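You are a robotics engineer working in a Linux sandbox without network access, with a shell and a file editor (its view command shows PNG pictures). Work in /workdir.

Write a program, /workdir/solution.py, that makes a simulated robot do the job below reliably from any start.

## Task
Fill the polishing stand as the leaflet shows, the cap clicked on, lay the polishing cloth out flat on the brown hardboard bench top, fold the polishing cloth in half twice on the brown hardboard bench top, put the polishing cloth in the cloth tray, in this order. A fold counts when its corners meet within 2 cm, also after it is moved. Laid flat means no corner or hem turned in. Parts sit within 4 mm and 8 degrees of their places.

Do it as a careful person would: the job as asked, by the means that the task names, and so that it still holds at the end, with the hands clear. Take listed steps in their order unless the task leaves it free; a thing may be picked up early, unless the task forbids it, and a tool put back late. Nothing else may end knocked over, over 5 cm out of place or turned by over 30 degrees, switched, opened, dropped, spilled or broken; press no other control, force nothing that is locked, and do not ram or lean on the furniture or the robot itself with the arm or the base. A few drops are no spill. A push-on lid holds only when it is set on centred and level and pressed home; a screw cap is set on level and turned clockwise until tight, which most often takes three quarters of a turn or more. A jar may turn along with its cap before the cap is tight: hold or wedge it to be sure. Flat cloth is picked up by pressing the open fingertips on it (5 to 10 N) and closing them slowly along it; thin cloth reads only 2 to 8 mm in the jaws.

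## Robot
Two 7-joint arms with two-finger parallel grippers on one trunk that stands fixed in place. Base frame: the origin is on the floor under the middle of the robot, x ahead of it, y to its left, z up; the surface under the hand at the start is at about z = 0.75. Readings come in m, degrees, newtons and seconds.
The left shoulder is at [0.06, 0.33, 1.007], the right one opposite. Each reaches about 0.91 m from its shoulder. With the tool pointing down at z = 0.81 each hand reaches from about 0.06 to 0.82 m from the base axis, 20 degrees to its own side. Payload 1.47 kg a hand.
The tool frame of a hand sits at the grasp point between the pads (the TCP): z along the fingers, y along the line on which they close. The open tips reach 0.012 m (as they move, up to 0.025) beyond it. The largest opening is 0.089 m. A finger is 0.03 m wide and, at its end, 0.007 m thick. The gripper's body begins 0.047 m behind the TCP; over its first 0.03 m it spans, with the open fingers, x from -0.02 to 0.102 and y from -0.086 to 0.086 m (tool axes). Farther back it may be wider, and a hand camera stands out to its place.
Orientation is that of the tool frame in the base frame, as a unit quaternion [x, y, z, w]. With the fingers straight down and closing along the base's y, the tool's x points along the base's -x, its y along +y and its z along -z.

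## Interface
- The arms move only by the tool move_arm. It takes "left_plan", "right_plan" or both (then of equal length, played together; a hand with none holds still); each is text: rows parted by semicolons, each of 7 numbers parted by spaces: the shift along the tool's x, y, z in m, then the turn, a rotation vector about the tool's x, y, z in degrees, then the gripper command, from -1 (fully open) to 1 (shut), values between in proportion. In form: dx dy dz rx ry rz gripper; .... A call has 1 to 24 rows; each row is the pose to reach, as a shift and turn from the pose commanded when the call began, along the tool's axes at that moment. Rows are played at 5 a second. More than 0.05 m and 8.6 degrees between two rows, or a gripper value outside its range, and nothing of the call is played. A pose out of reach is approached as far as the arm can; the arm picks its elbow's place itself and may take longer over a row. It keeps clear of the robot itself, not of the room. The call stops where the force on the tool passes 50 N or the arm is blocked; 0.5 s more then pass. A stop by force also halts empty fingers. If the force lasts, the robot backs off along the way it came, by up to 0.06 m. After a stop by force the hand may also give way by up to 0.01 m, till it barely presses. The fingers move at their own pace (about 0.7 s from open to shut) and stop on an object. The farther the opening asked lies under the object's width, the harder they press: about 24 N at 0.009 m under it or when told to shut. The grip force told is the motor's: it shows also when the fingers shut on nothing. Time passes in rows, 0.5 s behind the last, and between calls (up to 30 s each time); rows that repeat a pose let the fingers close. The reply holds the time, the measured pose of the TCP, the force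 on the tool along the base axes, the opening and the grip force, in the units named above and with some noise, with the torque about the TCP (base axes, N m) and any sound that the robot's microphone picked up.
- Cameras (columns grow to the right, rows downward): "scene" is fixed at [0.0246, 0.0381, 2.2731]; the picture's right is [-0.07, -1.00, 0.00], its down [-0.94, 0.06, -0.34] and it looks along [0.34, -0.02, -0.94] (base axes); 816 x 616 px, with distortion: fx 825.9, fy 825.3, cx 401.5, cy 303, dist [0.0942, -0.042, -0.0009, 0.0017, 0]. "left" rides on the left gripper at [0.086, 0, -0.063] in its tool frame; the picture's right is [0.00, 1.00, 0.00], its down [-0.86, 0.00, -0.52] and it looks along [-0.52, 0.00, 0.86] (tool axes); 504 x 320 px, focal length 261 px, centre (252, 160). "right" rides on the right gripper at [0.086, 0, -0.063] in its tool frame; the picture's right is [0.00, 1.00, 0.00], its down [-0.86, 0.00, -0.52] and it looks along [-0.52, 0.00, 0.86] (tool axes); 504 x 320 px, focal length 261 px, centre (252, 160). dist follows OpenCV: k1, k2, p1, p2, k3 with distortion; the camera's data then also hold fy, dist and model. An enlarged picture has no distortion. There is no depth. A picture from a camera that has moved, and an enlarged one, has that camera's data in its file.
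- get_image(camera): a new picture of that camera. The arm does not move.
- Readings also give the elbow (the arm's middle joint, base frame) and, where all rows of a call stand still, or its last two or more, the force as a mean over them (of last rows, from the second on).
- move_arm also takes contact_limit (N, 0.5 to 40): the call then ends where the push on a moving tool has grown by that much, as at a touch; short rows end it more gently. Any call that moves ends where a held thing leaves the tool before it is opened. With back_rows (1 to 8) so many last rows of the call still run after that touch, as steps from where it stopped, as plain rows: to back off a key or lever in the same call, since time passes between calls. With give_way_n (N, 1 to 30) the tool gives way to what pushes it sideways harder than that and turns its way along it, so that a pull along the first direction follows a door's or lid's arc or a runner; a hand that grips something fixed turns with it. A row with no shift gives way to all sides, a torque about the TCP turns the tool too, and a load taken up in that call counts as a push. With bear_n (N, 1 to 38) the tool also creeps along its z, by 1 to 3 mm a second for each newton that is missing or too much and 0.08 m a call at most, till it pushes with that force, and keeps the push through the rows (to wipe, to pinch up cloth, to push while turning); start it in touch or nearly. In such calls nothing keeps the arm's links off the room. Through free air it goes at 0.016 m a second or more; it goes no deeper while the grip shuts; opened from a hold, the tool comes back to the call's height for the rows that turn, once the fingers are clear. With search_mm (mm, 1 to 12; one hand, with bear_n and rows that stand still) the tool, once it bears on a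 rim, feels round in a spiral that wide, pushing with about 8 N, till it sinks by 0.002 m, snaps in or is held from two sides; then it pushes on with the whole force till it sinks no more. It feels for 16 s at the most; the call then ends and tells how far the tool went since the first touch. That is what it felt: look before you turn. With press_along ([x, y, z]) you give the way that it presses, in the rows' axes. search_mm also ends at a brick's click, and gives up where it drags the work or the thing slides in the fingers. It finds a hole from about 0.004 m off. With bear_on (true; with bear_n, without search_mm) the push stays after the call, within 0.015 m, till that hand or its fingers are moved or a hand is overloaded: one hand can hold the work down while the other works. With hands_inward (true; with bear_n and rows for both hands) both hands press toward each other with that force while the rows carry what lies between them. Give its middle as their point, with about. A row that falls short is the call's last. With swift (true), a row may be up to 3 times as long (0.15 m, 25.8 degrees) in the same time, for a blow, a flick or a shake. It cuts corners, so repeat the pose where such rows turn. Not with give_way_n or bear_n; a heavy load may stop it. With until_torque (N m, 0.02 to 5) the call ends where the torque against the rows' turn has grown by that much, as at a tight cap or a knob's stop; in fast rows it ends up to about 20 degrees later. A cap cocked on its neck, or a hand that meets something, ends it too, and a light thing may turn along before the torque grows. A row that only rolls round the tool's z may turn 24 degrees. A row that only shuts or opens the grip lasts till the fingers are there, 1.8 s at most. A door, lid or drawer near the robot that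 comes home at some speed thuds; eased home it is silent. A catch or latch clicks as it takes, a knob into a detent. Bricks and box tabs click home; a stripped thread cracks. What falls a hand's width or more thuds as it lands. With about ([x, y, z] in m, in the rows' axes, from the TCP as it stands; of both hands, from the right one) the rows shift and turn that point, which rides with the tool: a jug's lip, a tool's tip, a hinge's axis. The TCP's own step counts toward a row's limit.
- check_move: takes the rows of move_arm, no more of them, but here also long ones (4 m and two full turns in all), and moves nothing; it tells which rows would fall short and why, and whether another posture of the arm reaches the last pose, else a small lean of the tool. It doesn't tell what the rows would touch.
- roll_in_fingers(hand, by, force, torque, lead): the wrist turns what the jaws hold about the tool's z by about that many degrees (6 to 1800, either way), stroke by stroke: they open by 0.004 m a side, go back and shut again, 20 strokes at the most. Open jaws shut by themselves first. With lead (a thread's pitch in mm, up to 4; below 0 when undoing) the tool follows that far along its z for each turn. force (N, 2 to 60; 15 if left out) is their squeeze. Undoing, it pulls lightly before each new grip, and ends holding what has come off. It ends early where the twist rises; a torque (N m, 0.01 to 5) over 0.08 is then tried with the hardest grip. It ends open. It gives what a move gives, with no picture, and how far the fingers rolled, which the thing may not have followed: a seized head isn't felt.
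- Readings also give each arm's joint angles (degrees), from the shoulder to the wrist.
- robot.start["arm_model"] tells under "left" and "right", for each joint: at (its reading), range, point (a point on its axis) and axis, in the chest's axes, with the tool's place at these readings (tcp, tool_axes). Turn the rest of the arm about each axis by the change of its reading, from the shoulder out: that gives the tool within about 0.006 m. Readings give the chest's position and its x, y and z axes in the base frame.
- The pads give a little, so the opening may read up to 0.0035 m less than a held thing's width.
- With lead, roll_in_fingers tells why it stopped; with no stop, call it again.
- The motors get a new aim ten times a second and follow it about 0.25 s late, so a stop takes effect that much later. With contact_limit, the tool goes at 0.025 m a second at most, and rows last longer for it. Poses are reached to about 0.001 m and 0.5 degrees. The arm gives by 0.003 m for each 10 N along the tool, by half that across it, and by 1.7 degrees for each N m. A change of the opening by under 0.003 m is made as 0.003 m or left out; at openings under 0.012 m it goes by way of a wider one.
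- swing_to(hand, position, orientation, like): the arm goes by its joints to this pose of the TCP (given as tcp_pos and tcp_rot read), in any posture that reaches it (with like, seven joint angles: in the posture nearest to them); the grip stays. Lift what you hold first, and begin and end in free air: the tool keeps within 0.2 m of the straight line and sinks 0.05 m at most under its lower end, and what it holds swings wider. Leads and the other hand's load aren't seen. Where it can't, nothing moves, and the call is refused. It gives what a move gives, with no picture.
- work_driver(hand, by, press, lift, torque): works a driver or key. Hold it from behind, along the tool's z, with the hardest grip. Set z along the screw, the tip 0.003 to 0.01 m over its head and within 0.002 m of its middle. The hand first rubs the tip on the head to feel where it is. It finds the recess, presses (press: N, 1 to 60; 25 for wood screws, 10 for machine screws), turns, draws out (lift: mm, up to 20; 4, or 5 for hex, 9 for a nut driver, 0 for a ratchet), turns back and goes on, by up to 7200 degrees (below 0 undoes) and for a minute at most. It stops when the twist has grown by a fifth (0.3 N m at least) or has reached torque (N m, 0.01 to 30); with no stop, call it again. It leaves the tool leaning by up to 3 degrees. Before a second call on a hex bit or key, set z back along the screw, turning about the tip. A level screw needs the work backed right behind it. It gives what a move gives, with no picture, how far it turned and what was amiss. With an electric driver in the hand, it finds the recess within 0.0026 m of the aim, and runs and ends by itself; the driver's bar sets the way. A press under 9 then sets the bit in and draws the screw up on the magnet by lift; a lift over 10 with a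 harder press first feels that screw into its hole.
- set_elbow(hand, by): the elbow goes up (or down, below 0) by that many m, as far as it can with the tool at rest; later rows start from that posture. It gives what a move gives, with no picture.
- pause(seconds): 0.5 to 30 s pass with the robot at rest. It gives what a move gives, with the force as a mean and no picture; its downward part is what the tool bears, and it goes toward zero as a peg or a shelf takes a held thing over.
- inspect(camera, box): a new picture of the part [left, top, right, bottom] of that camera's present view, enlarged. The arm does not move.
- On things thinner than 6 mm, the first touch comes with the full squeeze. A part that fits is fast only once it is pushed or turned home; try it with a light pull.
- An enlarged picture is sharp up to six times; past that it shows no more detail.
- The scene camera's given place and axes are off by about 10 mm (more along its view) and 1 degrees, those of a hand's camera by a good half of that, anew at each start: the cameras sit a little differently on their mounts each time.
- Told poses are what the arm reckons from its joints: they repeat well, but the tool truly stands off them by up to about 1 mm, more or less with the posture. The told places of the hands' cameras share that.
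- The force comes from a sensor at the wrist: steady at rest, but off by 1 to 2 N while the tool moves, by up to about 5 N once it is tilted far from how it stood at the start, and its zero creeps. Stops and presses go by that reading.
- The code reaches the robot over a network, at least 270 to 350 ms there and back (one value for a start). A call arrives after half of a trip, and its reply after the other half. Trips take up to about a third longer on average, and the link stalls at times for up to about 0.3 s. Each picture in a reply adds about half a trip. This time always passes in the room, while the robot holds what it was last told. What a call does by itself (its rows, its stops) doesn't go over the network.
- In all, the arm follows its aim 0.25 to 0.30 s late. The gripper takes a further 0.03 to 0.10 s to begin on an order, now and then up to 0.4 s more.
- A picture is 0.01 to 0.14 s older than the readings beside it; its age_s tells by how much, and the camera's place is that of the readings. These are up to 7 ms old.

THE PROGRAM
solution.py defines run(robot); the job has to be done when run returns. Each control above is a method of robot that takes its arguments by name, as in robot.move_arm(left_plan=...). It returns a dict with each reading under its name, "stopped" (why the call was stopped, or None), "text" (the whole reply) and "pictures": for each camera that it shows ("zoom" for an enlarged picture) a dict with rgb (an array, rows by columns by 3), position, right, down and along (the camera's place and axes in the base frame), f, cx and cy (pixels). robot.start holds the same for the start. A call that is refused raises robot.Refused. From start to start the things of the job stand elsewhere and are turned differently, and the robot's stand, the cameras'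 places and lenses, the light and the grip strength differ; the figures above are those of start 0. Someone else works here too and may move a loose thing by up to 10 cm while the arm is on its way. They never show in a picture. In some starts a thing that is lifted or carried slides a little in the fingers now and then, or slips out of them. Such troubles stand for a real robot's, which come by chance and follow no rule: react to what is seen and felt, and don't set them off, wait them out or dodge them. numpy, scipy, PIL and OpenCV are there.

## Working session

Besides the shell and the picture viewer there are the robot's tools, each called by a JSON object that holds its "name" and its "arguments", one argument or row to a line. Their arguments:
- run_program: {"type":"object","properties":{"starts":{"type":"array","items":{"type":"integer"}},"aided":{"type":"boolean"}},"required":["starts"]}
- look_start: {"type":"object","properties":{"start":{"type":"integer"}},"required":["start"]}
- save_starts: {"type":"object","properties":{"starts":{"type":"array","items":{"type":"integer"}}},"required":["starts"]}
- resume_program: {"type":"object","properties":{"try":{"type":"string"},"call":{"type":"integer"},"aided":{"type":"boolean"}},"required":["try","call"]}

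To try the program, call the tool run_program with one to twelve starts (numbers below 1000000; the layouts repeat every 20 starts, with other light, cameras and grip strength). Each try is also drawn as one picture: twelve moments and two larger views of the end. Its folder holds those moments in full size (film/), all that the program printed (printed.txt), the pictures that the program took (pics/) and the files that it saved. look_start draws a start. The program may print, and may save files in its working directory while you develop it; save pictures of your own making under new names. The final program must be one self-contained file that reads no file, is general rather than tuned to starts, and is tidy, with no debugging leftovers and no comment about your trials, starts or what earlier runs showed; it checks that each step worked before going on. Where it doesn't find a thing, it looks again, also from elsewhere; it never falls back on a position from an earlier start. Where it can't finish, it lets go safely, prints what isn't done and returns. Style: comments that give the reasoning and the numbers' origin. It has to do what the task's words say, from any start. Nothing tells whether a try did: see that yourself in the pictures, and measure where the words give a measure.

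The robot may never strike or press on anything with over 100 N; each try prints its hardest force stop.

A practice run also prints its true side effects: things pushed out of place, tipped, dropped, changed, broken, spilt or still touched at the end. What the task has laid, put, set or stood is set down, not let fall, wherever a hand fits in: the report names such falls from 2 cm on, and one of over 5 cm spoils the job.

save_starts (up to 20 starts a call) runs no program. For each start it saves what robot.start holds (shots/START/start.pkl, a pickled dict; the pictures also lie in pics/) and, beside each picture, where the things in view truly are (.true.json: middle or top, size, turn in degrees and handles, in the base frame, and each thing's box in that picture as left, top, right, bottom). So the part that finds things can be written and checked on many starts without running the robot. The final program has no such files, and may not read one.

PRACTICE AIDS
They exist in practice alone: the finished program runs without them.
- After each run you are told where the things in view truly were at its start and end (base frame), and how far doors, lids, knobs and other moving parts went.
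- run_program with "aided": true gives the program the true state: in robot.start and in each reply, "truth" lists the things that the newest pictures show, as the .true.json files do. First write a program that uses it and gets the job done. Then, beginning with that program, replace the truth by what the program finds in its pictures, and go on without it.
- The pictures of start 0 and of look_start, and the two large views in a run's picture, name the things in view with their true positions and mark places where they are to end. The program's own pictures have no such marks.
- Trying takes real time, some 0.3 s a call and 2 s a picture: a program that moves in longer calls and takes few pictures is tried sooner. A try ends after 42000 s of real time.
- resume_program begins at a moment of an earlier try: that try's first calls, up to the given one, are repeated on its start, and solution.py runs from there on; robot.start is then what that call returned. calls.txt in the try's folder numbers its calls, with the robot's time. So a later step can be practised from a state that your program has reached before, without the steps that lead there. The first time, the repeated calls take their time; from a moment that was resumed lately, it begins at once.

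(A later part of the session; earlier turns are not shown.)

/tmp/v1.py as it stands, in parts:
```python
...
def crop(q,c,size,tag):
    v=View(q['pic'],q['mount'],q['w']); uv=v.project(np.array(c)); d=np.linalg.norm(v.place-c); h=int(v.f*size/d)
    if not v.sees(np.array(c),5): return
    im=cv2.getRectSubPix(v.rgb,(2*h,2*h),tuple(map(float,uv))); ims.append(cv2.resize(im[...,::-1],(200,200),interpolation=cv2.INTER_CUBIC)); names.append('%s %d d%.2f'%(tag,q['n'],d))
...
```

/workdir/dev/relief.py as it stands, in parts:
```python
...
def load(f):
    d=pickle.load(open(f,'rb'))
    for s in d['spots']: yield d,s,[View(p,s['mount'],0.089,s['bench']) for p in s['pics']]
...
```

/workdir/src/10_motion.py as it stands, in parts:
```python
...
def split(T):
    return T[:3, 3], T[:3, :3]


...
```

View /workdir/runs/110_start409/film.png

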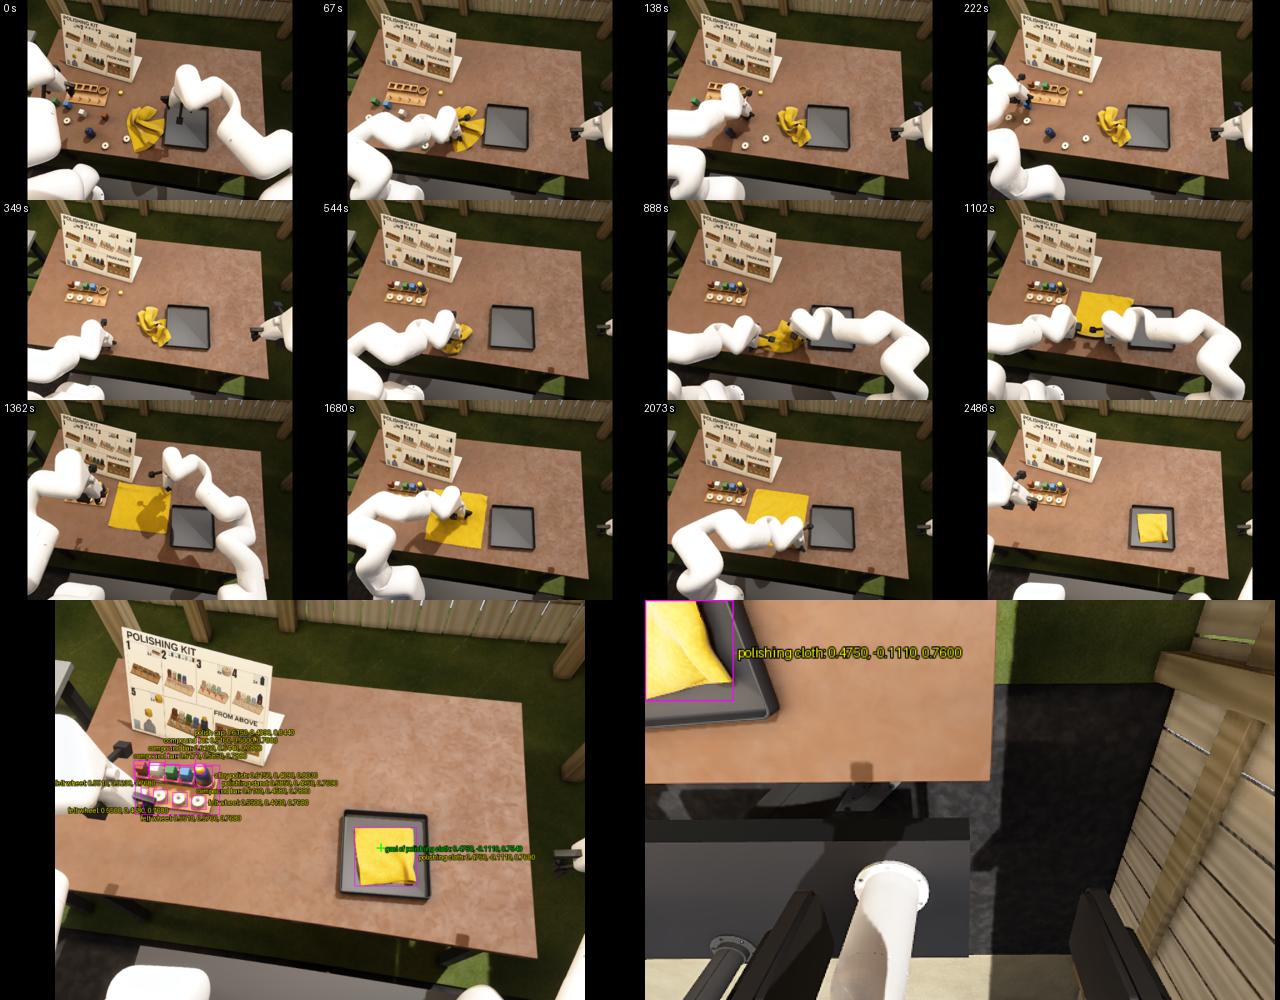

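```bash
cd /workdir; python3 - <<'E'
import numpy as np
# bars(4) wheels(4) bottle cap ; stand
D={
409:([(0.617,0.585,-90),(0.616,0.544,0),(0.616,0.5,90),(0.616,0.458,0)],[(0.55,0.413),(0.551,0.523),(0.55,0.468),(0.551,0.576)],(0.615,0.409),(0.585,0.495,-90)),
406:([(0.669,0.636,180),(0.668,0.593,180),(0.668,0.55,0),(0.668,0.51,90)],[(0.601,0.464),(0.602,0.573),(0.601,0.519),(0.602,0.627)],(0.665,0.46),(0.635,0.546,-90)),
408:([(0.672,0.628,-92),(0.67,0.585,88),(0.668,0.543,177),(0.666,0.5,88)],[(0.605,0.621),(0.598,0.46),(0.6,0.514),(0.602,0.567)],(0.662,0.451),(0.635,0.538,-92)),
404:([(0.676,0.484,-2),(0.676,0.44,-92),(0.673,0.398,-93),(0.673,0.357,179)],[(0.607,0.367),(0.604,0.313),(0.61,0.475),(0.608,0.421)],(0.669,0.306),(0.641,0.394,-92)),
417:([(0.717,0.48,-1),(0.716,0.438,180),(0.716,0.396,179),(0.715,0.354,-90)],[(0.649,0.31),(0.651,0.364),(0.65,0.418),(0.651,0.473)],(0.713,0.305),None),
413:([(0.565,0.484,-89),(0.566,0.442,-179),(0.567,0.4,91),(0.568,0.358,1)],[(0.502,0.312),(0.501,0.366),(0.5,0.474),(0.501,0.42)],(0.567,0.309),(0.535,0.394,-89)),
400:([(0.618,0.439,89),(0.618,0.396,90),(0.618,0.354,90),(0.618,0.311,-90)],[(0.551,0.321),(0.553,0.375),(0.552,0.43),(0.55,0.267)],(0.616,0.262),(0.586,0.348,-90)),
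401:([(0.626,0.435,178),(0.623,0.393,89),(0.622,0.351,88),(0.621,0.309,88)],[(0.553,0.266),(0.555,0.32),(0.557,0.375),(0.558,0.428)],(0.618,0.26),(0.59,0.347,-92)),
415:([(0.568,0.437,-179),(0.569,0.394,90),(0.57,0.353,1),(0.571,0.311,-180)],[(0.503,0.373),(0.503,0.265),(0.502,0.427),(0.503,0.319)],(0.568,0.261),(0.537,0.347,-90)),
419:([(0.569,0.486,-93),(0.567,0.444,177),(0.565,0.401,178),(0.564,0.36,178)],[(0.5,0.426),(0.502,0.479),(0.496,0.318),(0.498,0.371)],(0.559,0.31),(0.533,0.397,-92)),
414:([(0.624,0.43,-2),(0.621,0.388,-92),(0.621,0.345,88),(0.619,0.304,88)],[(0.556,0.369),(0.557,0.423),(0.55,0.261),(0.553,0.314)],(0.615,0.254),(0.588,0.341,-92)),
402:([(0.571,0.481,177),(0.569,0.439,88),(0.567,0.396,-92),(0.565,0.354,177)],[(0.504,0.475),(0.497,0.312),(0.502,0.42),(0.499,0.367)],(0.56,0.305),(0.535,0.392,-93))}
L={}
for k,(b,w,bo,s) in D.items():
    if s is None: s=(0.684,0.391,-90.5)
    a=np.radians(s[2]+90); R=np.array([[np.cos(a),np.sin(a)],[-np.sin(a),np.cos(a)]])
    f=lambda p:R@(np.array(p[:2])-s[:2])*1000
    L[k]=np.array([f(p) for p in b]+sorted([f(p) for p in w],key=lambda q:q[1])+[f(bo)])
    L[k,'a']=max(abs((p[2]-s[2]+45)%90-45) for p in b)
M=np.median([L[k] for k in D],axis=0); print(M.round(1).tolist())
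for k in D: print(k,'worst %.1f mm'%np.linalg.norm(L[k]-M,axis=1).max(),'bar turn',L[k,'a'])
E
ls runs/110_start409/pics | tail -5; ls runs/110_start409/pics | wc -l; tail -3 runs/110_start409/calls.txt | cut -c1-200; cat src/72_flatten.py | sed -n 1,60p
```

```text
[[32.1, 90.1], [31.9, 47.7], [32.0, 5.2], [32.3, -36.5], [-34.2, -81.6], [-34.1, -27.2], [-34.0, 26.8], [-33.8, 80.9], [30.0, -86.0]]
409 worst 1.6 mm bar turn 0
406 worst 1.9 mm bar turn 0
408 worst 2.4 mm bar turn 1
404 worst 1.6 mm bar turn 1
417 worst 1.3 mm bar turn 0.5
413 worst 0.8 mm bar turn 0
400 worst 1.9 mm bar turn 1
401 worst 1.5 mm bar turn 1
415 worst 1.8 mm bar turn 1
419 worst 1.4 mm bar turn 1
414 worst 1.0 mm bar turn 0
402 worst 1.5 mm bar turn 1
996_zoom.png
997_zoom.json
997_zoom.png
999_zoom.json
999_zoom.png
764
1158 2482.1 s move_arm
1159 2483.6 s move_arm
1160 2485.9 s move_arm
# ----------------------------------------------------------------------------
# Laying the cloth out flat
# ----------------------------------------------------------------------------

# Fingertips behind their last place and over the bench while they lay hanging cloth down. Its
# low hem touches first and is dragged for some centimetres, which draws the sheet straight.
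LAY_OPEN = [(0.345, 0.27), (0.28, 0.235), (0.16, 0.14), (0.04, 0.045), (0.0, 0.01)]
# The same from before the bench: the low hem hangs over its edge, which strokes it straight.
LAY_OVER_EDGE = [(0.345, 0.23), (0.28, 0.19), (0.16, 0.12), (0.04, 0.04), (0.0, 0.01)]
HANG = 0.31             # fingertips over the bench when the cloth hangs free from a hem
NEARLY_OPEN = 0.78      # from this share of its area on, what is amiss lies along the hems
SMALL_FLAP = 0.03       # the gap left by a turned corner that is too light to drop open when it hangs
TIME_ALLOWED = 6000     # s on the robot's clock; enough to begin again with the cloth about ten times
ON_CLOTH = 0.02         # so much further in, both fingers stand on the cloth and take only its top layer


class Spreader:
    """Opens the cloth by hanging it from two corners and laying it down; then brushes and pulls out what is left."""

    def __init__(self, place):
        self.place, self.hands, self.rig, self.z = place, place.hands, place.rig, place.z
        self.corners = Corners(place)
        self.spoiled = []                  # corners that have been tried in vain

    def flatten(self):
        """Work on the cloth until it lies flat; returns its outline."""
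        idle, best, brushed, pulls, rucks, turns = 0, 0.0, [], 0, 0, 0
        heart, self.place.heart = self.place.heart, None
        for step in itertools.count():
            if self.rig.reply["clock"] > TIME_ALLOWED:
                raise Trouble("the cloth would not lie flat and stay folded")
            outline = self.place.look()
            # After much work, a lack of length that is too slight for a turned hem will do.
            if outline.is_flat(0.008 if step < 15 and pulls < 2 else 0.012):
                curls = self.corners.curls(outline)
                if rucks < len(RUCKS) and any([self.corners.ruck(outline, xy, RUCKS[rucks])
                                               for xy, height in curls if height > SLIGHT_CURL]):
                    rucks += 1
                    continue
                # Spreading turns the cloth over, and with it a curl that has not given way.
                idle, best, brushed, pulls, rucks, turns, self.spoiled = 0, 0.0, [], 0, 0, turns + 1, []
                if max(height for _, height in curls) < STEEP_CURL or turns > 2 or not self.spread(outline, False):
                    return outline
                continue
            # Folds are undone from the cloth's own corners, which lie across from the creases.
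            if step == 0 and heart is not None:
                if outline.share < 0.45:
                    self.gather(outline, sorted(outline.corners, key=lambda corner: corner.xy @ heart)[:1])
                    continue
                idle, best = 1, outline.share
            if self.place.beyond_tray(outline.points).min() < -0.02:
                self.gather(outline, outline.corners)
                continue
            if outline.share > 0.93:
                flaps = [(apex, outline.gap(apex)) for apex in outline.box if outline.gap(apex)]
                fresh = [(apex, gap) for apex, gap in flaps if all(np.linalg.norm(apex - xy) > 0.1 for xy in brushed)]
                log("  gaps", [round(1000 * gap) for _, gap in flaps], len(fresh))  #D
                if fresh and max(gap for _, gap in flaps) < SMALL_FLAP:
                    brushed += [apex for apex, _ in fresh]
                    if any([self.brush(outline, *flap) for flap in fresh]):
```

```bash
cd /workdir; cat src/74_fold.py src/76_stow.py
```

```text
# ----------------------------------------------------------------------------
# Folding the cloth
# ----------------------------------------------------------------------------

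MID_OPENING = 0.05      # for a pinch across the middle of a hem
DROP = (SIDE - MID_OPENING) / 2         # what hangs below the fingers from such a pinch
# Fingertips behind their last place and over the bench while they lay the two hanging halves down.
LAY_HALVES = [(DROP - 0.01, DROP - 0.035), (0.04, 0.04), (0.0, 0.008)]
LEAST_SKEW = 0.006      # with so much, the bottom layer stands out far enough at one end to be pinched with the top one
# Shares of the way and heights of the fingertips. They go up and down at 45 degrees, so that the cloth hangs
# straight from them: a lower way drags the other half along, and a higher one rolls the crease too far.
CARRY = [(0.07, 0.028), (0.2, 0.056), (0.5, 0.113), (0.545, 0.113), (0.99, 0.01), (1.0, 0.01)]
PAIR_OPENING = 0.05     # for a pinch of both layers from their edge
PAIR_RIDGE = 0.039      # the length of cloth that it takes up
PAIR_PRESS = 9.0
PAIR_WIDTHS = (0.0063, 0.010)   # a ridge of both layers; a thinner one lacks the bottom layer, a thicker one is crumpled
OVERSHOOT = 0.0035      # towing draws the upper layers back from the open corner, so they are laid that much further out


class Folder:
    """Folds once by lifting the cloth along its middle, and again by carrying one short end over to the other."""

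    def __init__(self, place):
        self.place, self.hands, self.rig, self.z = place, place.hands, place.rig, place.z

    # The first fold

    def mid_grips(self, outline):
        """Stances that pinch the middles of the left and the right hem, the cameras inward if that can be.

        Where the cloth lies too square for the bottom layer to stand out at either end, a slanted crease makes it do so.
        """
        middle, ahead, _, _ = outline.axes(X)
        skew = self.skew(outline)
        slant = math.copysign(max(0.0, LEAST_SKEW - abs(skew)) / 3, skew)
        spots = []
        for side in (1, -1):
            out = side * left_of(ahead)
            inside = np.mean(sorted(outline.quad, key=lambda xy: xy @ out)[2:], axis=0) - 0.03 * out + side * slant * ahead
            spots.append(inside + (outline.extent(inside, out, 0.06) - FINGER_HALF) * out)
        grip = Stance.on(*spots)
        for turns in itertools.product((-90, 90), (90, -90)):
            yaws = grip.angle + np.array(turns)
            pitches = [next(self.hands.pitches_for(arm, xy, yaw, MID_OPENING), None)
                       for arm, xy, yaw in zip(self.rig.arms, spots, yaws)]
            if None not in pitches:
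                yield grip.but(yaws=yaws, pitches=pitches)

    def drapes(self, grip, spot):
        """Stances that lift the cloth and lay it down with its crease on the far side, the better way first.

        A low hem that curls forward is apt to be rolled under. The bench's edge strokes it
        straight; where the hands cannot get before that, it is dragged for some centimetres.
        """
        last = Stance(spot + (SIDE / 4 - MID_OPENING / 2) * X, 0.0, 0.0, grip.half + 0.001, grip.yaws - grip.angle)
        edge = last.middle[0] - self.place.edge + 0.025
        for start, touch in [(edge, (edge, DROP - 0.04))] + [(DROP + far, (DROP + far - 0.015, DROP)) for far in (0.12, 0.075)]:
            swept = np.linspace(*last.but(half=SIDE / 2).spots, 30) - np.linspace(0, start, 30)[:, None, None] * X
            if start <= edge and self.place.fixtures.query(swept)[0].min() > 0.005:
                yield [grip.but(height=0.05), grip.but(height=DROP + 0.02)] + [
                    last.but(middle=last.middle - far * X, height=height) for far, height in [(start, DROP + 0.02), touch] + LAY_HALVES]

    def drape_plan(self, outline, sense):
        """The grip and the stances for the first fold; or None."""
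        grips = [grip for grip in self.mid_grips(outline) if self.hands.can_take(grip, MID_OPENING)]
        for spot, grip in itertools.product(self.strip_places(sense * Y), grips):
            for way in self.drapes(grip, spot):
                if self.hands.allows(way + [way[-1].but(middle=way[-1].middle + 0.05 * X)]):
                    log("  drape to", spot - self.place.site, grip.yaws, grip.pitches, "run %.0f edge %.0f" % (1000 * (way[-1].middle - way[2].middle)[0], 1000 * (way[2].middle[0] - self.place.edge)))  #D
                    return grip, way
        log("  no way to drape")  #D
        return None

    def strip_places(self, ahead):
        """Middles for the once folded cloth; first those where a hand can best carry an end over toward `ahead`."""
        site = self.place.site

        def cost(spot):
            # The cloth comes to lie within about 0.008 m of its place.
            plans = [self.carry_plan(spot - ahead * (SIDE / 2 + off), ahead) for off in (0.008, -0.008)]
            return sum(plan[0] if plan else 9 for plan in plans) + 4 * abs(spot[0] - 0.44) + 8 * abs(spot[1] - site[1])

        spots = itertools.product(np.arange(0, site[0] - self.place.edge - SIDE / 4 - 0.03, 0.02), np.arange(-0.06, 0.07, 0.015))
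        spots = [site + [-back, aside] for back, aside in spots]
        return sorted((spot for spot in spots if self.place.fixtures.query(
            polyline(rectangle(spot, SIDE / 4, SIDE / 2, 0), 0.01)[0][:, :2])[0].min() > 0.015), key=cost)[:6] or [site]

    @staticmethod
    def skew(outline):
        """How far the flat cloth's far hem lies to the left of its near one."""
        middle, ahead, _, _ = outline.axes(X)
        near, far = np.split(np.array(sorted(outline.quad, key=lambda xy: xy @ ahead)), 2)
        along = unit(sum(max(hem, key=lambda xy: xy @ left_of(ahead)) - hem.mean(axis=0) for hem in (near, far)))
        return (far.mean(axis=0) - near.mean(axis=0)) @ along

    def twice(self, outline):
        """Fold the flat cloth twice; returns its outline, or None if it has to be laid out anew."""
        # The end where the bottom layer stands out is carried: only there does a pinch take both.
        sense = -1 if self.skew(outline) > 0 else 1
        outline = self.once(outline, sense)
        corners = Corners(self.place)
        if not outline or corners.top_tip(outline, -X - sense * Y, self.z) > STEEP_CURL:
            return None
        outline = self.again(outline, sense)
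        return outline if outline and corners.meet(outline, self.z) else None

    def once(self, outline, sense):
        for _ in range(4):
            plan, folded = self.drape_plan(outline, sense), False
            if plan:
                folded = self.drape(outline, *plan)
            else:
                self.place.swivel(outline, -heading(outline.axes(X)[1]), self.place.site)
            outline = self.place.look()
            if folded:
                return outline if outline.is_folded(1) else None
            if not outline.is_flat():
                break
        return None

    def drape(self, outline, grip, way):
        """Both halves hang alike from a pinch across the middle, so their corners meet when they are laid down."""
        hands, arms = self.hands, self.rig.arms
        spots = self.place.poise(outline, grip, MID_OPENING)
        hands.pinch(spots, dict.fromkeys(spots, np.zeros(2))) if spots else None
        if not all(arm.grip == 0 for arm in arms) or not hands.hold():
            hands.retreat(grip, MID_OPENING)
            return False
        hands.glide(way, 0.015)
        hands.leave(arms, X, 2)
        self.place.heart = X
        return True

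    # The second fold

    def carry_plan(self, start, ahead):
        """The cost, the arm and the yaw and pitch of a hand that can carry a short end over from `start`; or None."""
        plans = []
        for arm, side, pitch in itertools.product(self.rig.arms, (90, -90), (0, 3, -3, 7)):
            yaw = arm.azimuth(start) + wrap(heading(ahead) + side - arm.azimuth(start))
            R = tool(yaw, pitch)
            ways = [(PAIR_OPENING / 2, 0.0, PAIR_OPENING), (PAIR_OPENING / 2, POISED, PAIR_OPENING),
                    (SIDE / 2, 0.115, 0.0)] + [(SIDE + far, 0.008, LEAVE[0][2]) for far in (0.025, 0.007, -0.011)]
            poses = [(at(start + far * ahead, self.z + height) - tip_reach(opening) * R[:, 2], R, opening)
                     for far, height, opening in ways]
            if all(abs(arm.twist(p, R)) < 140 and self.hands.room(p, R, opening) > 0.006 and arm.bends(p, R)
                   for p, R, opening in poses):
                reach = max(np.linalg.norm(p[:2] - arm.shoulder) for p, _, _ in poses)
                plans.append((abs(pitch) / 10 + reach + abs(yaw - arm.azimuth(start)) / 300, arm, yaw, pitch))
        return min(plans, key=lambda plan: plan[0], default=None)

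    @staticmethod
    def step_roll(opening):
        """The roll that has one fingertip on the bench and the other, 0.007 m thick like it, on two layers."""
        return math.degrees(2 * LAYER / (max(opening, 0.012) + 0.007))

    def take_pair(self, arm, hem, ahead, yaw, pitch):
        """Pinch both layers of a short end from its edge.

        Both fingers must bear: the inner one to pin the bottom layer, the outer one so that this cannot slip
        under it. They do so within about a degree of roll, which the wrist's torque shows.
        """
        rig, xy = self.rig, hem + (PAIR_OPENING / 2 - BEYOND_HEM) * ahead
        sense, trim = np.sign(ahead @ direction(yaw + 90)), 0.0
        rig.pause()
        force, torque = arm.force, arm.torque
        if not self.hands.land({arm: xy}, PAIR_PRESS):
            return False

        def pose(opening):
            R = tool(yaw, pitch, sense * (self.step_roll(opening) + trim))
            p = at(xy + ahead * (PAIR_OPENING - opening) / 2 - tip_reach(opening) * R[:2, 2], 0)
            return at(p, level - lowest(finger_boxes(opening), p, R)), R, opening

        for _ in range(4):
            push = arm.force - force
            lever = np.cross(UP, arm.torque - torque - np.cross(arm.tip - arm.p, push))[:2] @ ahead / max(push[2], 3.0)
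            log("   pinch lever %.0f trim %.1f F %.1f" % (1000 * lever, trim, push[2]))  #D
            if abs(lever) < 0.009:
                break
            # The load passes from one finger to the other, 0.055 m, over about 1.7 degrees.
            trim += lever * 1.7 / 0.055
            R = tool(yaw, pitch, sense * (self.step_roll(PAIR_OPENING) + trim))
            rig.follow({arm: [(at(xy, arm.tip[2]) - tip_reach(PAIR_OPENING) * R[:, 2], R, None)] + [(None, None, None)] * 4},
                       onward=True, bear_n=PAIR_PRESS)
        level = lowest(finger_boxes(arm.grip), arm.p, arm.R)
        rig.follow({arm: [pose(opening) for opening in [*np.linspace(arm.grip, 0, 11)[1:], 0, 0]]},
                   onward=True, bear_n=PAIR_PRESS)
        log("   pinch w %.1f" % (1000 * arm.width))  #D
        return PAIR_WIDTHS[0] < arm.width < PAIR_WIDTHS[1]

    def reach_pair(self, outline, arm, hem, ahead, yaw, pitch):
        """Go over a short end; False if the cloth is not there."""
        xy = hem + (PAIR_OPENING / 2 - BEYOND_HEM) * ahead
        R = tool(yaw, pitch, self.step_roll(PAIR_OPENING) * np.sign(ahead @ direction(yaw + 90)))
        self.rig.park(self.rig.other(arm))
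        self.rig.travel({arm: (at(xy, self.z + POISED) - tip_reach(PAIR_OPENING) * R[:, 2], R, PAIR_OPENING)},
                        self.z + CROSSING, ROW_STEP)
        return self.place.in_place(outline, {arm: xy})

    def carry(self, arm, R, goal, ahead):
        """Carry the pinched end over and lay its hem on `goal`."""
        held, end = arm.tip[:2], goal - PAIR_RIDGE * ahead
        way = [(at(held + share * (end - held), self.z + height) - tip_reach(0.0) * R[:, 2], R, None) for share, height in CARRY]
        for part in (way[:2], way[2:3], way[3:]):
            self.rig.follow({arm: part}, 0.02, onward=True)
            log("   carrying w %.1f" % (1000 * arm.width))  #D
        self.hands.leave([arm], ahead, 4)

    def again(self, outline, sense):
        """Fold the once folded cloth again, carrying an end to the left if `sense` is 1, else to the right."""
        crease = X
        for _ in range(4):
            middle, crease, _, _ = outline.axes(crease)
            ahead = sense * left_of(crease)
            start = middle - ahead * outline.extent(middle, -ahead, 2 * FINGER_HALF, 90)
            goal = middle + ahead * outline.extent(middle, ahead, 2 * FINGER_HALF) + OVERSHOOT * (ahead - crease)
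            plan = self.carry_plan(start, ahead)
            if not plan:
                log("  no way to fold")  #D
                outline, crease = self.place.align(outline, crease, -crease, self.strip_places(-np.sign(ahead[1]) * Y)[0])
                self.place.heart = crease
                continue
            _, arm, yaw, pitch = plan
            log("  carry", start, goal, arm.name, yaw, pitch)  #D
            if self.reach_pair(outline, arm, start, ahead, yaw, pitch):
                if not self.take_pair(arm, start, ahead, yaw, pitch):
                    self.hands.withdraw([arm], PAIR_OPENING)
                    break
                self.carry(arm, tool(yaw, pitch), goal, ahead)
                self.place.heart = unit(crease - ahead)
                return self.place.look()
            outline = self.place.look()
            if not outline.is_folded(1):
                break
        return None
# ----------------------------------------------------------------------------
# Putting the cloth in the tray
# ----------------------------------------------------------------------------

TENT_INSET = 0.025      # so far from its tip a corner just fits between the open fingers
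TENT_PRESS = 4.0        # N, to keep the fingertips on the bench so that the bottom layer cannot slip under them
HALF_DIAGONAL = 0.113   # of the folded cloth
TOW_HEIGHT = 0.075      # the cloth then slopes down from the fingers over the tray's wall


class Stower:
    """Tows the folded cloth into the tray by its heart, the corner where the two creases meet.

    The fingers stand on either side of that corner and squeeze it up into a small tent. That
    takes all layers and draws each alike; a grip on one side would shift them on each other.
    """

    def __init__(self, place):
        self.place, self.hands, self.rig, self.z = place, place.hands, place.rig, place.z
        self.arm = place.right

    def put_away(self, outline):
        """Put the folded cloth in the tray; False if it does not lie in there with its corners together."""
        place = self.place
        place.look_at_tray()
        for _ in range(4):
            if place.beyond_tray(outline.middle) > 0.04:
                toward = unit(place.tray.T[:2, 3] - place.site)
                outline, side = place.align(outline, spun(place.heart, 45), spun(toward, 45), place.site)
                place.heart = spun(side, -45)
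                if not outline.is_folded(2):
                    return False
            place.heart = self.stow(outline)
            outline = place.look_at_tray()
            if self.inside(outline):
                return Corners(place).meet(outline, self.z + TRAY_FLOOR)
            if not outline.whole or place.beyond_tray(outline.middle) > 0.04:
                outline = place.look()
        return False

    def inside(self, outline):
        return outline.whole and self.place.beyond_tray(outline.points).max() < 0.006

    def trail(self, start, out):
        """Places, headings and heights for fingertips that tow the cloth in along a diagonal of the tray."""
        tray = self.place.tray.T
        centre, middle = tray[:2, 3], start - (HALF_DIAGONAL - TENT_INSET) * out
        axis = max((direction(heading(tray[:, 0]) + 45 + 90 * k) for k in range(4)),
                   key=lambda axis: axis @ (centre - middle + 0.05 * out))
        goal = centre + (HALF_DIAGONAL - TENT_INSET) * axis
        far = np.linalg.norm(goal - start)
        # A trailer lags behind a turn, so the way overdoes it.
        gate = goal - min(0.55 * far, 0.2) * spun(axis, 0.5 * wrap(heading(axis) - heading(out)))
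        share = np.linspace(0, 1, 200)[:, None]
        handles = [start, start + 0.15 * far * out, gate, gate, goal]
        path = sum(math.comb(4, k) * share ** k * (1 - share) ** (4 - k) * handle for k, handle in enumerate(handles))
        # The cloth follows like a trailer, and the hand turns with it.
        axle, way = start - 0.11 * out, []
        for xy in path:
            axle = xy + 0.11 * unit(axle - xy)
            way.append((xy, heading(xy - axle), min(TOW_HEIGHT, TRAY_FLOOR + 0.003 + min(
                1.2 * np.linalg.norm(xy - start), 0.6 * np.linalg.norm(goal - xy)))))
        return way[7::8]

    def pose(self, xy, R, height, opening):
        """The pose that has the lowest edge of the fingertips at a height over a place."""
        p, R = self.arm.leaning(at(xy, self.z + height), R, opening)
        return at(p, self.z + height - lowest(finger_boxes(opening), at(p, 0), R)), R

    def stow(self, outline):
        """One attempt; returns the way that the heart points after it."""
        rig, arm, hands = self.rig, self.arm, self.hands
        out = spun(outline.axes(spun(self.place.heart, 45))[1], -45)
        start = max(outline.box, key=lambda xy: xy @ out) - TENT_INSET * out
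        way = self.trail(start, out)
        spin = min((0, 180), key=lambda spin: max(abs(wrap(yaw + spin - arm.azimuth(xy))) for xy, yaw, _ in way))
        yaw = arm.azimuth(start) + wrap(heading(out) + spin - arm.azimuth(start))
        pitch = next(hands.pitches_for(arm, start, yaw, OPEN), None)
        log("  stow spin", spin, "pitch", pitch, "turn %.0f" % wrap(way[-1][1] - heading(out)))  #D
        if pitch is None:
            return out
        rig.park(self.place.left)
        rig.travel({arm: (*self.pose(start, tool(yaw, pitch), POISED, OPEN), OPEN)}, self.z + CROSSING, ROW_STEP)
        if self.place.in_place(outline, {arm: start}) and hands.land({arm: start}, TENT_PRESS):
            rig.follow({arm: [(None, None, opening) for opening in [*np.linspace(OPEN, 0, 12)[1:], 0, 0]]},
                       onward=True, bear_n=TENT_PRESS)
            log("   tent w %.1f" % (1000 * arm.width))  #D
            for first in range(0, len(way), 5):
                part = way[first:first + 5]
                # Should the tray have been moved, the last part of the way may come down on its wall.
                care = {"contact_limit": 6} if part[-1] is way[-1] else {}
                if arm.width < ONE_LAYER or rig.follow(
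                        {arm: [(*self.pose(xy, tool(yaw + spin), height, 0.0), 0.0) for xy, yaw, height in part]},
                        0.012, onward=True, **care):
                    log("   tow ends", first, "w %.1f" % (1000 * arm.width))  #D
                    break
                out = direction(part[2][1])
        # The tent must have room to sink, or it would cling to the fingers.
        opening = next((wide for wide in (0.06, 0.05, 0.04, 0.03) if hands.room(arm.p, arm.R, wide) > 0.004), 0.02)
        hands.withdraw([arm], opening)
        return out
```

```bash
cd /workdir; ls runs/110_start406/pics | grep png | sed 's/^[0-9]*_//' | sort | uniq -c; cat $(ls runs/110_start406/pics/*zoom.json | head -1) | head -c 700; echo; cat > dev/flatcheck.py <<'E'
import sys,glob,json,os,re,numpy as np,cv2
from PIL import Image, ImageDraw
run=sys.argv[1]; tiles=[]; ends=[]
for d in sorted(glob.glob(f'runs/{run}_start*')):
    best=[]
    for f in sorted(glob.glob(d+'/pics/*.png'),key=lambda f:int(os.path.basename(f).split('_')[0])):
        j=json.load(open(f[:-4]+'.json'))
        j=j.get('camera',j) if isinstance(j.get('camera'),dict) else j
        if j['position'][2]<2: continue
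        im=np.array(Image.open(f).convert('RGB')).astype(int)
        m=((im[...,0]>1.9*im[...,2])&(im[...,1]>1.7*im[...,2])&(im[...,1]>0.66*im[...,0])&(im[...,0]>110)).astype(np.uint8)
        n,l,st,_=cv2.connectedComponentsWithStats(m)
        if n<2: continue
        k=1+st[1:,4].argmax(); v,u=np.nonzero(l==k)
        r=np.outer((u-j['cx'])/j['f'],j['right'])+np.outer((v-j['cy'])/j['f'],j['down'])+j['along']
        t=(0.752-j['position'][2])/r[:,2]
        area=np.sum(t**2/j['f']**2/abs(r[:,2]))
        best.append((f,area,st[k,:4]))
    full=[b for b in best if b[1]>0.085]
    f,a,(x,y,w,h)=full[-1]
    print(d,os.path.basename(f),'area %.4f'%a)
    im=Image.open(f).convert('RGB'); s=int(max(w,h)*0.6); im=im.crop((x+w//2-s,y+h//2-s,x+w//2+s,y+h//2+s)).resize((380,380),Image.LANCZOS)
    ImageDraw.Draw(im).text((4,4),d[-3:],fill=(255,255,255)); tiles.append(im)
M=Image.new('RGB',(380*4,380*((len(tiles)+3)//4)))
for i,t in enumerate(tiles): M.paste(t,(380*(i%4),380*(i//4)))
M.save(f'/tmp/flat_{run}.png')
E
timeout 550 python3 dev/flatcheck.py 110
```

```text
     86 left.png
     31 right.png
      1 scene.png
     21 zoom.png
{"position": [0.5265, 0.3562, 1.2001], "right": [-0.0022, -1.0, 0.0024], "down": [-0.9923, 0.0025, 0.1245], "along": [-0.1245, -0.0021, -0.9923], "f": 1303.9, "cx": 322.0, "cy": -130.0, "age_s": 0.026}Traceback (most recent call last):
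  File "/workdir/dev/flatcheck.py", line 20, in <module>
    f,a,(x,y,w,h)=full[-1]
                  ~~~~^^^^
IndexError: list index out of range
```

```bash
cd /workdir; sed -i 's/    full=\[b for b in best if b\[1\]>0.085\]/    top=max(b[1] for b in best); full=[b for b in best if b[1]>0.9*top]/' dev/flatcheck.py; timeout 550 python3 dev/flatcheck.py 110; grep -n 'def look' -A28 src/70_cloth.py | head -90
```

```text
runs/110_start400 000_scene.png area 0.0288
50:    def look_at_tray(self):
51-        """Find the tray anew, as it may have been moved; returns the outline of the cloth in or near it."""
52-        self.rig.park(self.left)
53-        for _ in range(3):
54-            centre = self.tray.T[:2, 3]
55-            views = self.rig.views_from(self.right, [
56-                camera_pose(at(centre + side * 0.06 * Y - 0.02 * X, self.z + 0.4), 0, 27) for side in (1, -1)], self.z + 0.2)
57-            if not self.find_tray(views):
58-                self.search_tray()
59-            elif math.dist(centre, self.tray.T[:2, 3]) < 0.04:
60-                break
61-        return Outline(views, Chart(centre - 0.42, centre + 0.42, 0.001), self.z + TRAY_FLOOR)
62-
63-    def beyond_tray(self, points):
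64-        """How far places lie outside the tray's floor; below zero inside."""
65-        return np.abs((points - self.tray.T[:2, 3]) @ self.tray.T[:2, :2]).max(axis=-1) - (TRAY_HALF - 0.004)
66-
67-    def find_tray(self, views):
68-        beside = self.bench.chart.points(0)[..., 1] < self.stand.T[1, 3] - 0.3
69-        T, rating = find_fixture(TRAY, [view.greys() for view in views], self.bench.chart, self.z, self.bench.top * beside)
70-        log("tray", T[:2, 3], heading(T[:, 0]), rating)  #D
71-        if rating > 0.25:
72-            self.tray = Thing(TRAY, T)
73-            walls = [polyline(rectangle([0, 0], half, half, z), 0.004)[0]
74-                     for half in (TRAY_HALF, TRAY_HALF - 0.004) for z in np.linspace(0.002, TRAY_TOP, 6)]
75-            walls = moved(T, np.concatenate(walls))
76-            self.hands.obstacles = np.concatenate([self.standing, walls])
77-            self.fixtures = spatial.cKDTree(np.concatenate([self.stand.cloud, walls])[:, :2])
78-        return rating > 0.25
--
141:    def look(self):
142-        """The cloth's outline, with the tray seen to be at its berth."""
143-        outline = self.find_cloth()
144-        return self.find_cloth() if self.tend_tray(outline) else outline
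145-
146-    def find_cloth(self):
147-        """The cloth's outline from both hands' cameras; they move if it is not all in view."""
148-        centre = self.site
149-        for arm in self.rig.arms:
150-            self.rig.unwind(arm)
151-        for aside in (None, (0, 0), (0, -0.15), (0, 0.15), (0.1, 0), (0, 0)):
152-            self.rig.travel({arm: (*camera_pose(at(centre + side * 0.14 * Y, self.z + 0.45), 0, 24), OPEN)
153-                             for arm, side in ((self.left, 1), (self.right, -1))}, self.z + CROSSING + 0.03, ROW_STEP)
154-            outline = Outline([self.rig.look(arm) for arm in self.rig.arms],
155-                              Chart(centre - 0.42, centre + 0.42, 0.001), self.z)
156-            found = outline.area > 0.08 * SIDE ** 2
157-            if found and (outline.whole or aside is not None):
158-                return outline
159-            centre = np.clip(outline.middle, self.site - 0.15, self.site + 0.15) if found else self.site + (aside or 0)
160-        raise Trouble("the cloth was not found")
161-
162-    def in_place(self, outline, spots):
163-        """Whether the cloth still lies under the hands as it was seen; someone may have moved it."""
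164-        arm = max(spots, key=lambda arm: arm is self.right)
165-        lost, gained = outline.differs(self.rig.look(arm), spots[arm], self.z)
166-        log("   differs %.2f %.2f" % (lost, gained))  #D
167-        return lost < 0.15
168-
169-    def poise(self, outline, stance, opening):Traceback (most recent call last):
  File "/workdir/dev/flatcheck.py", line 19, in <module>
    top=max(b[1] for b in best); full=[b for b in best if b[1]>0.9*top]
ValueError: max() iterable argument is empty
```

```bash
cd /workdir; sed -i "s/if j\['position'\]\[2\]<2: continue/if not 1.15<j['position'][2]<1.3 or 'zoom' in f: continue/" dev/flatcheck.py; sed -i 's/    top=max(b\[1\] for b in best); full=.*/    full=[b for b in best if b[1]>0.088 and b[2][1]>0 and b[2][0]>0]/' dev/flatcheck.py; timeout 550 python3 dev/flatcheck.py 110; grep -n '^SIDE' src/*
```

```text
runs/110_start400 517_right.png area 0.0958
runs/110_start401 890_right.png area 0.0992
runs/110_start402 839_right.png area 0.1076
runs/110_start404 739_right.png area 0.0985
runs/110_start406 352_right.png area 0.1013
runs/110_start408 379_right.png area 0.0909
runs/110_start409 1123_left.png area 0.1023
runs/110_start413 1038_right.png area 0.1075
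runs/110_start414 462_right.png area 0.0933
runs/110_start415 451_right.png area 0.1030
runs/110_start417 411_right.png area 0.0991
runs/110_start419 340_right.png area 0.1021
src/50_outline.py:5:SIDE = 0.312            # of the square cloth's outline when it lies flat, m
```

View /tmp/flat_110.png

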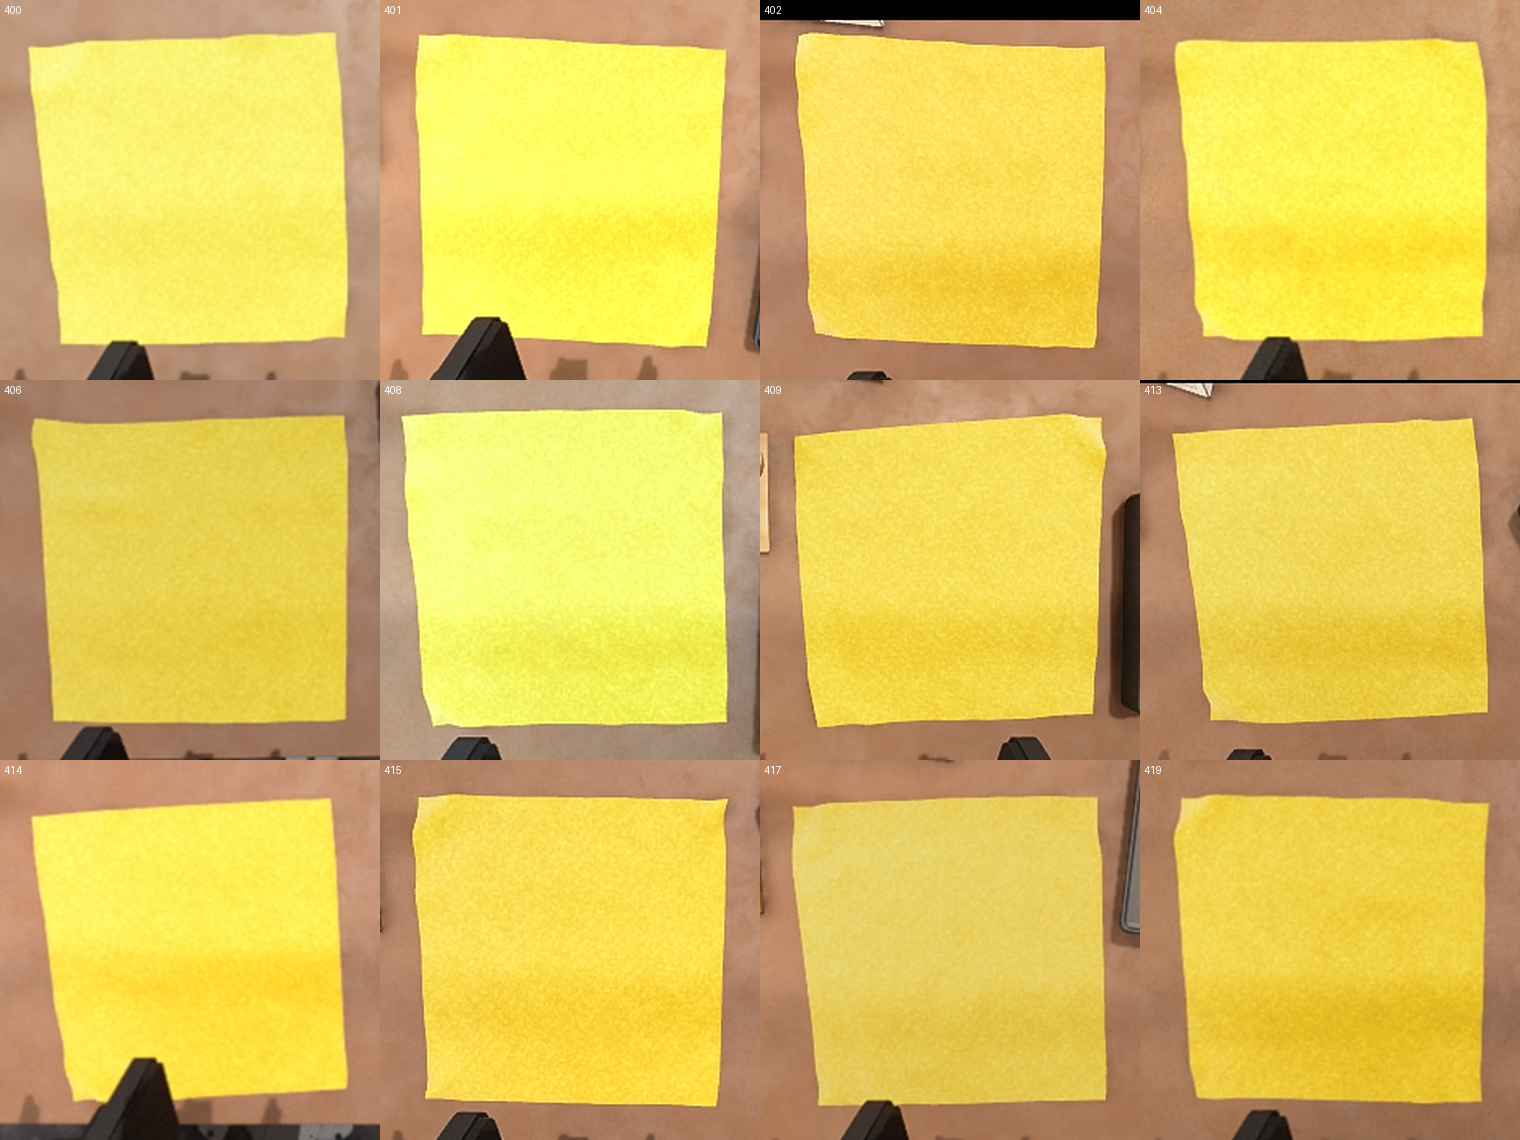

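```bash
cd /workdir; python3 - <<'E'
import glob
from PIL import Image, ImageDraw
T=[]
for d in sorted(glob.glob('runs/110_start*')):
    f=sorted(glob.glob(d+'/film/*.png'))[-1]; im=Image.open(f).convert('RGB'); print(im.size,end=' ')
    w,h=im.size
    im=im.crop((0,0,int(w*0.92),int(h*0.9))).resize((500,370),Image.LANCZOS); ImageDraw.Draw(im).text((4,4),d[-3:]); T.append(im)
M=Image.new('RGB',(2000,1110))
for i,t in enumerate(T): M.paste(t,(500*(i%4),370*(i//4)))
M.save('/tmp/ends.png')
E
```

```text
(640, 400) (640, 400) (640, 400) (640, 400) (640, 400) (640, 400) (640, 400) (640, 400) (640, 400) (640, 400) (640, 400) (640, 400) 
```

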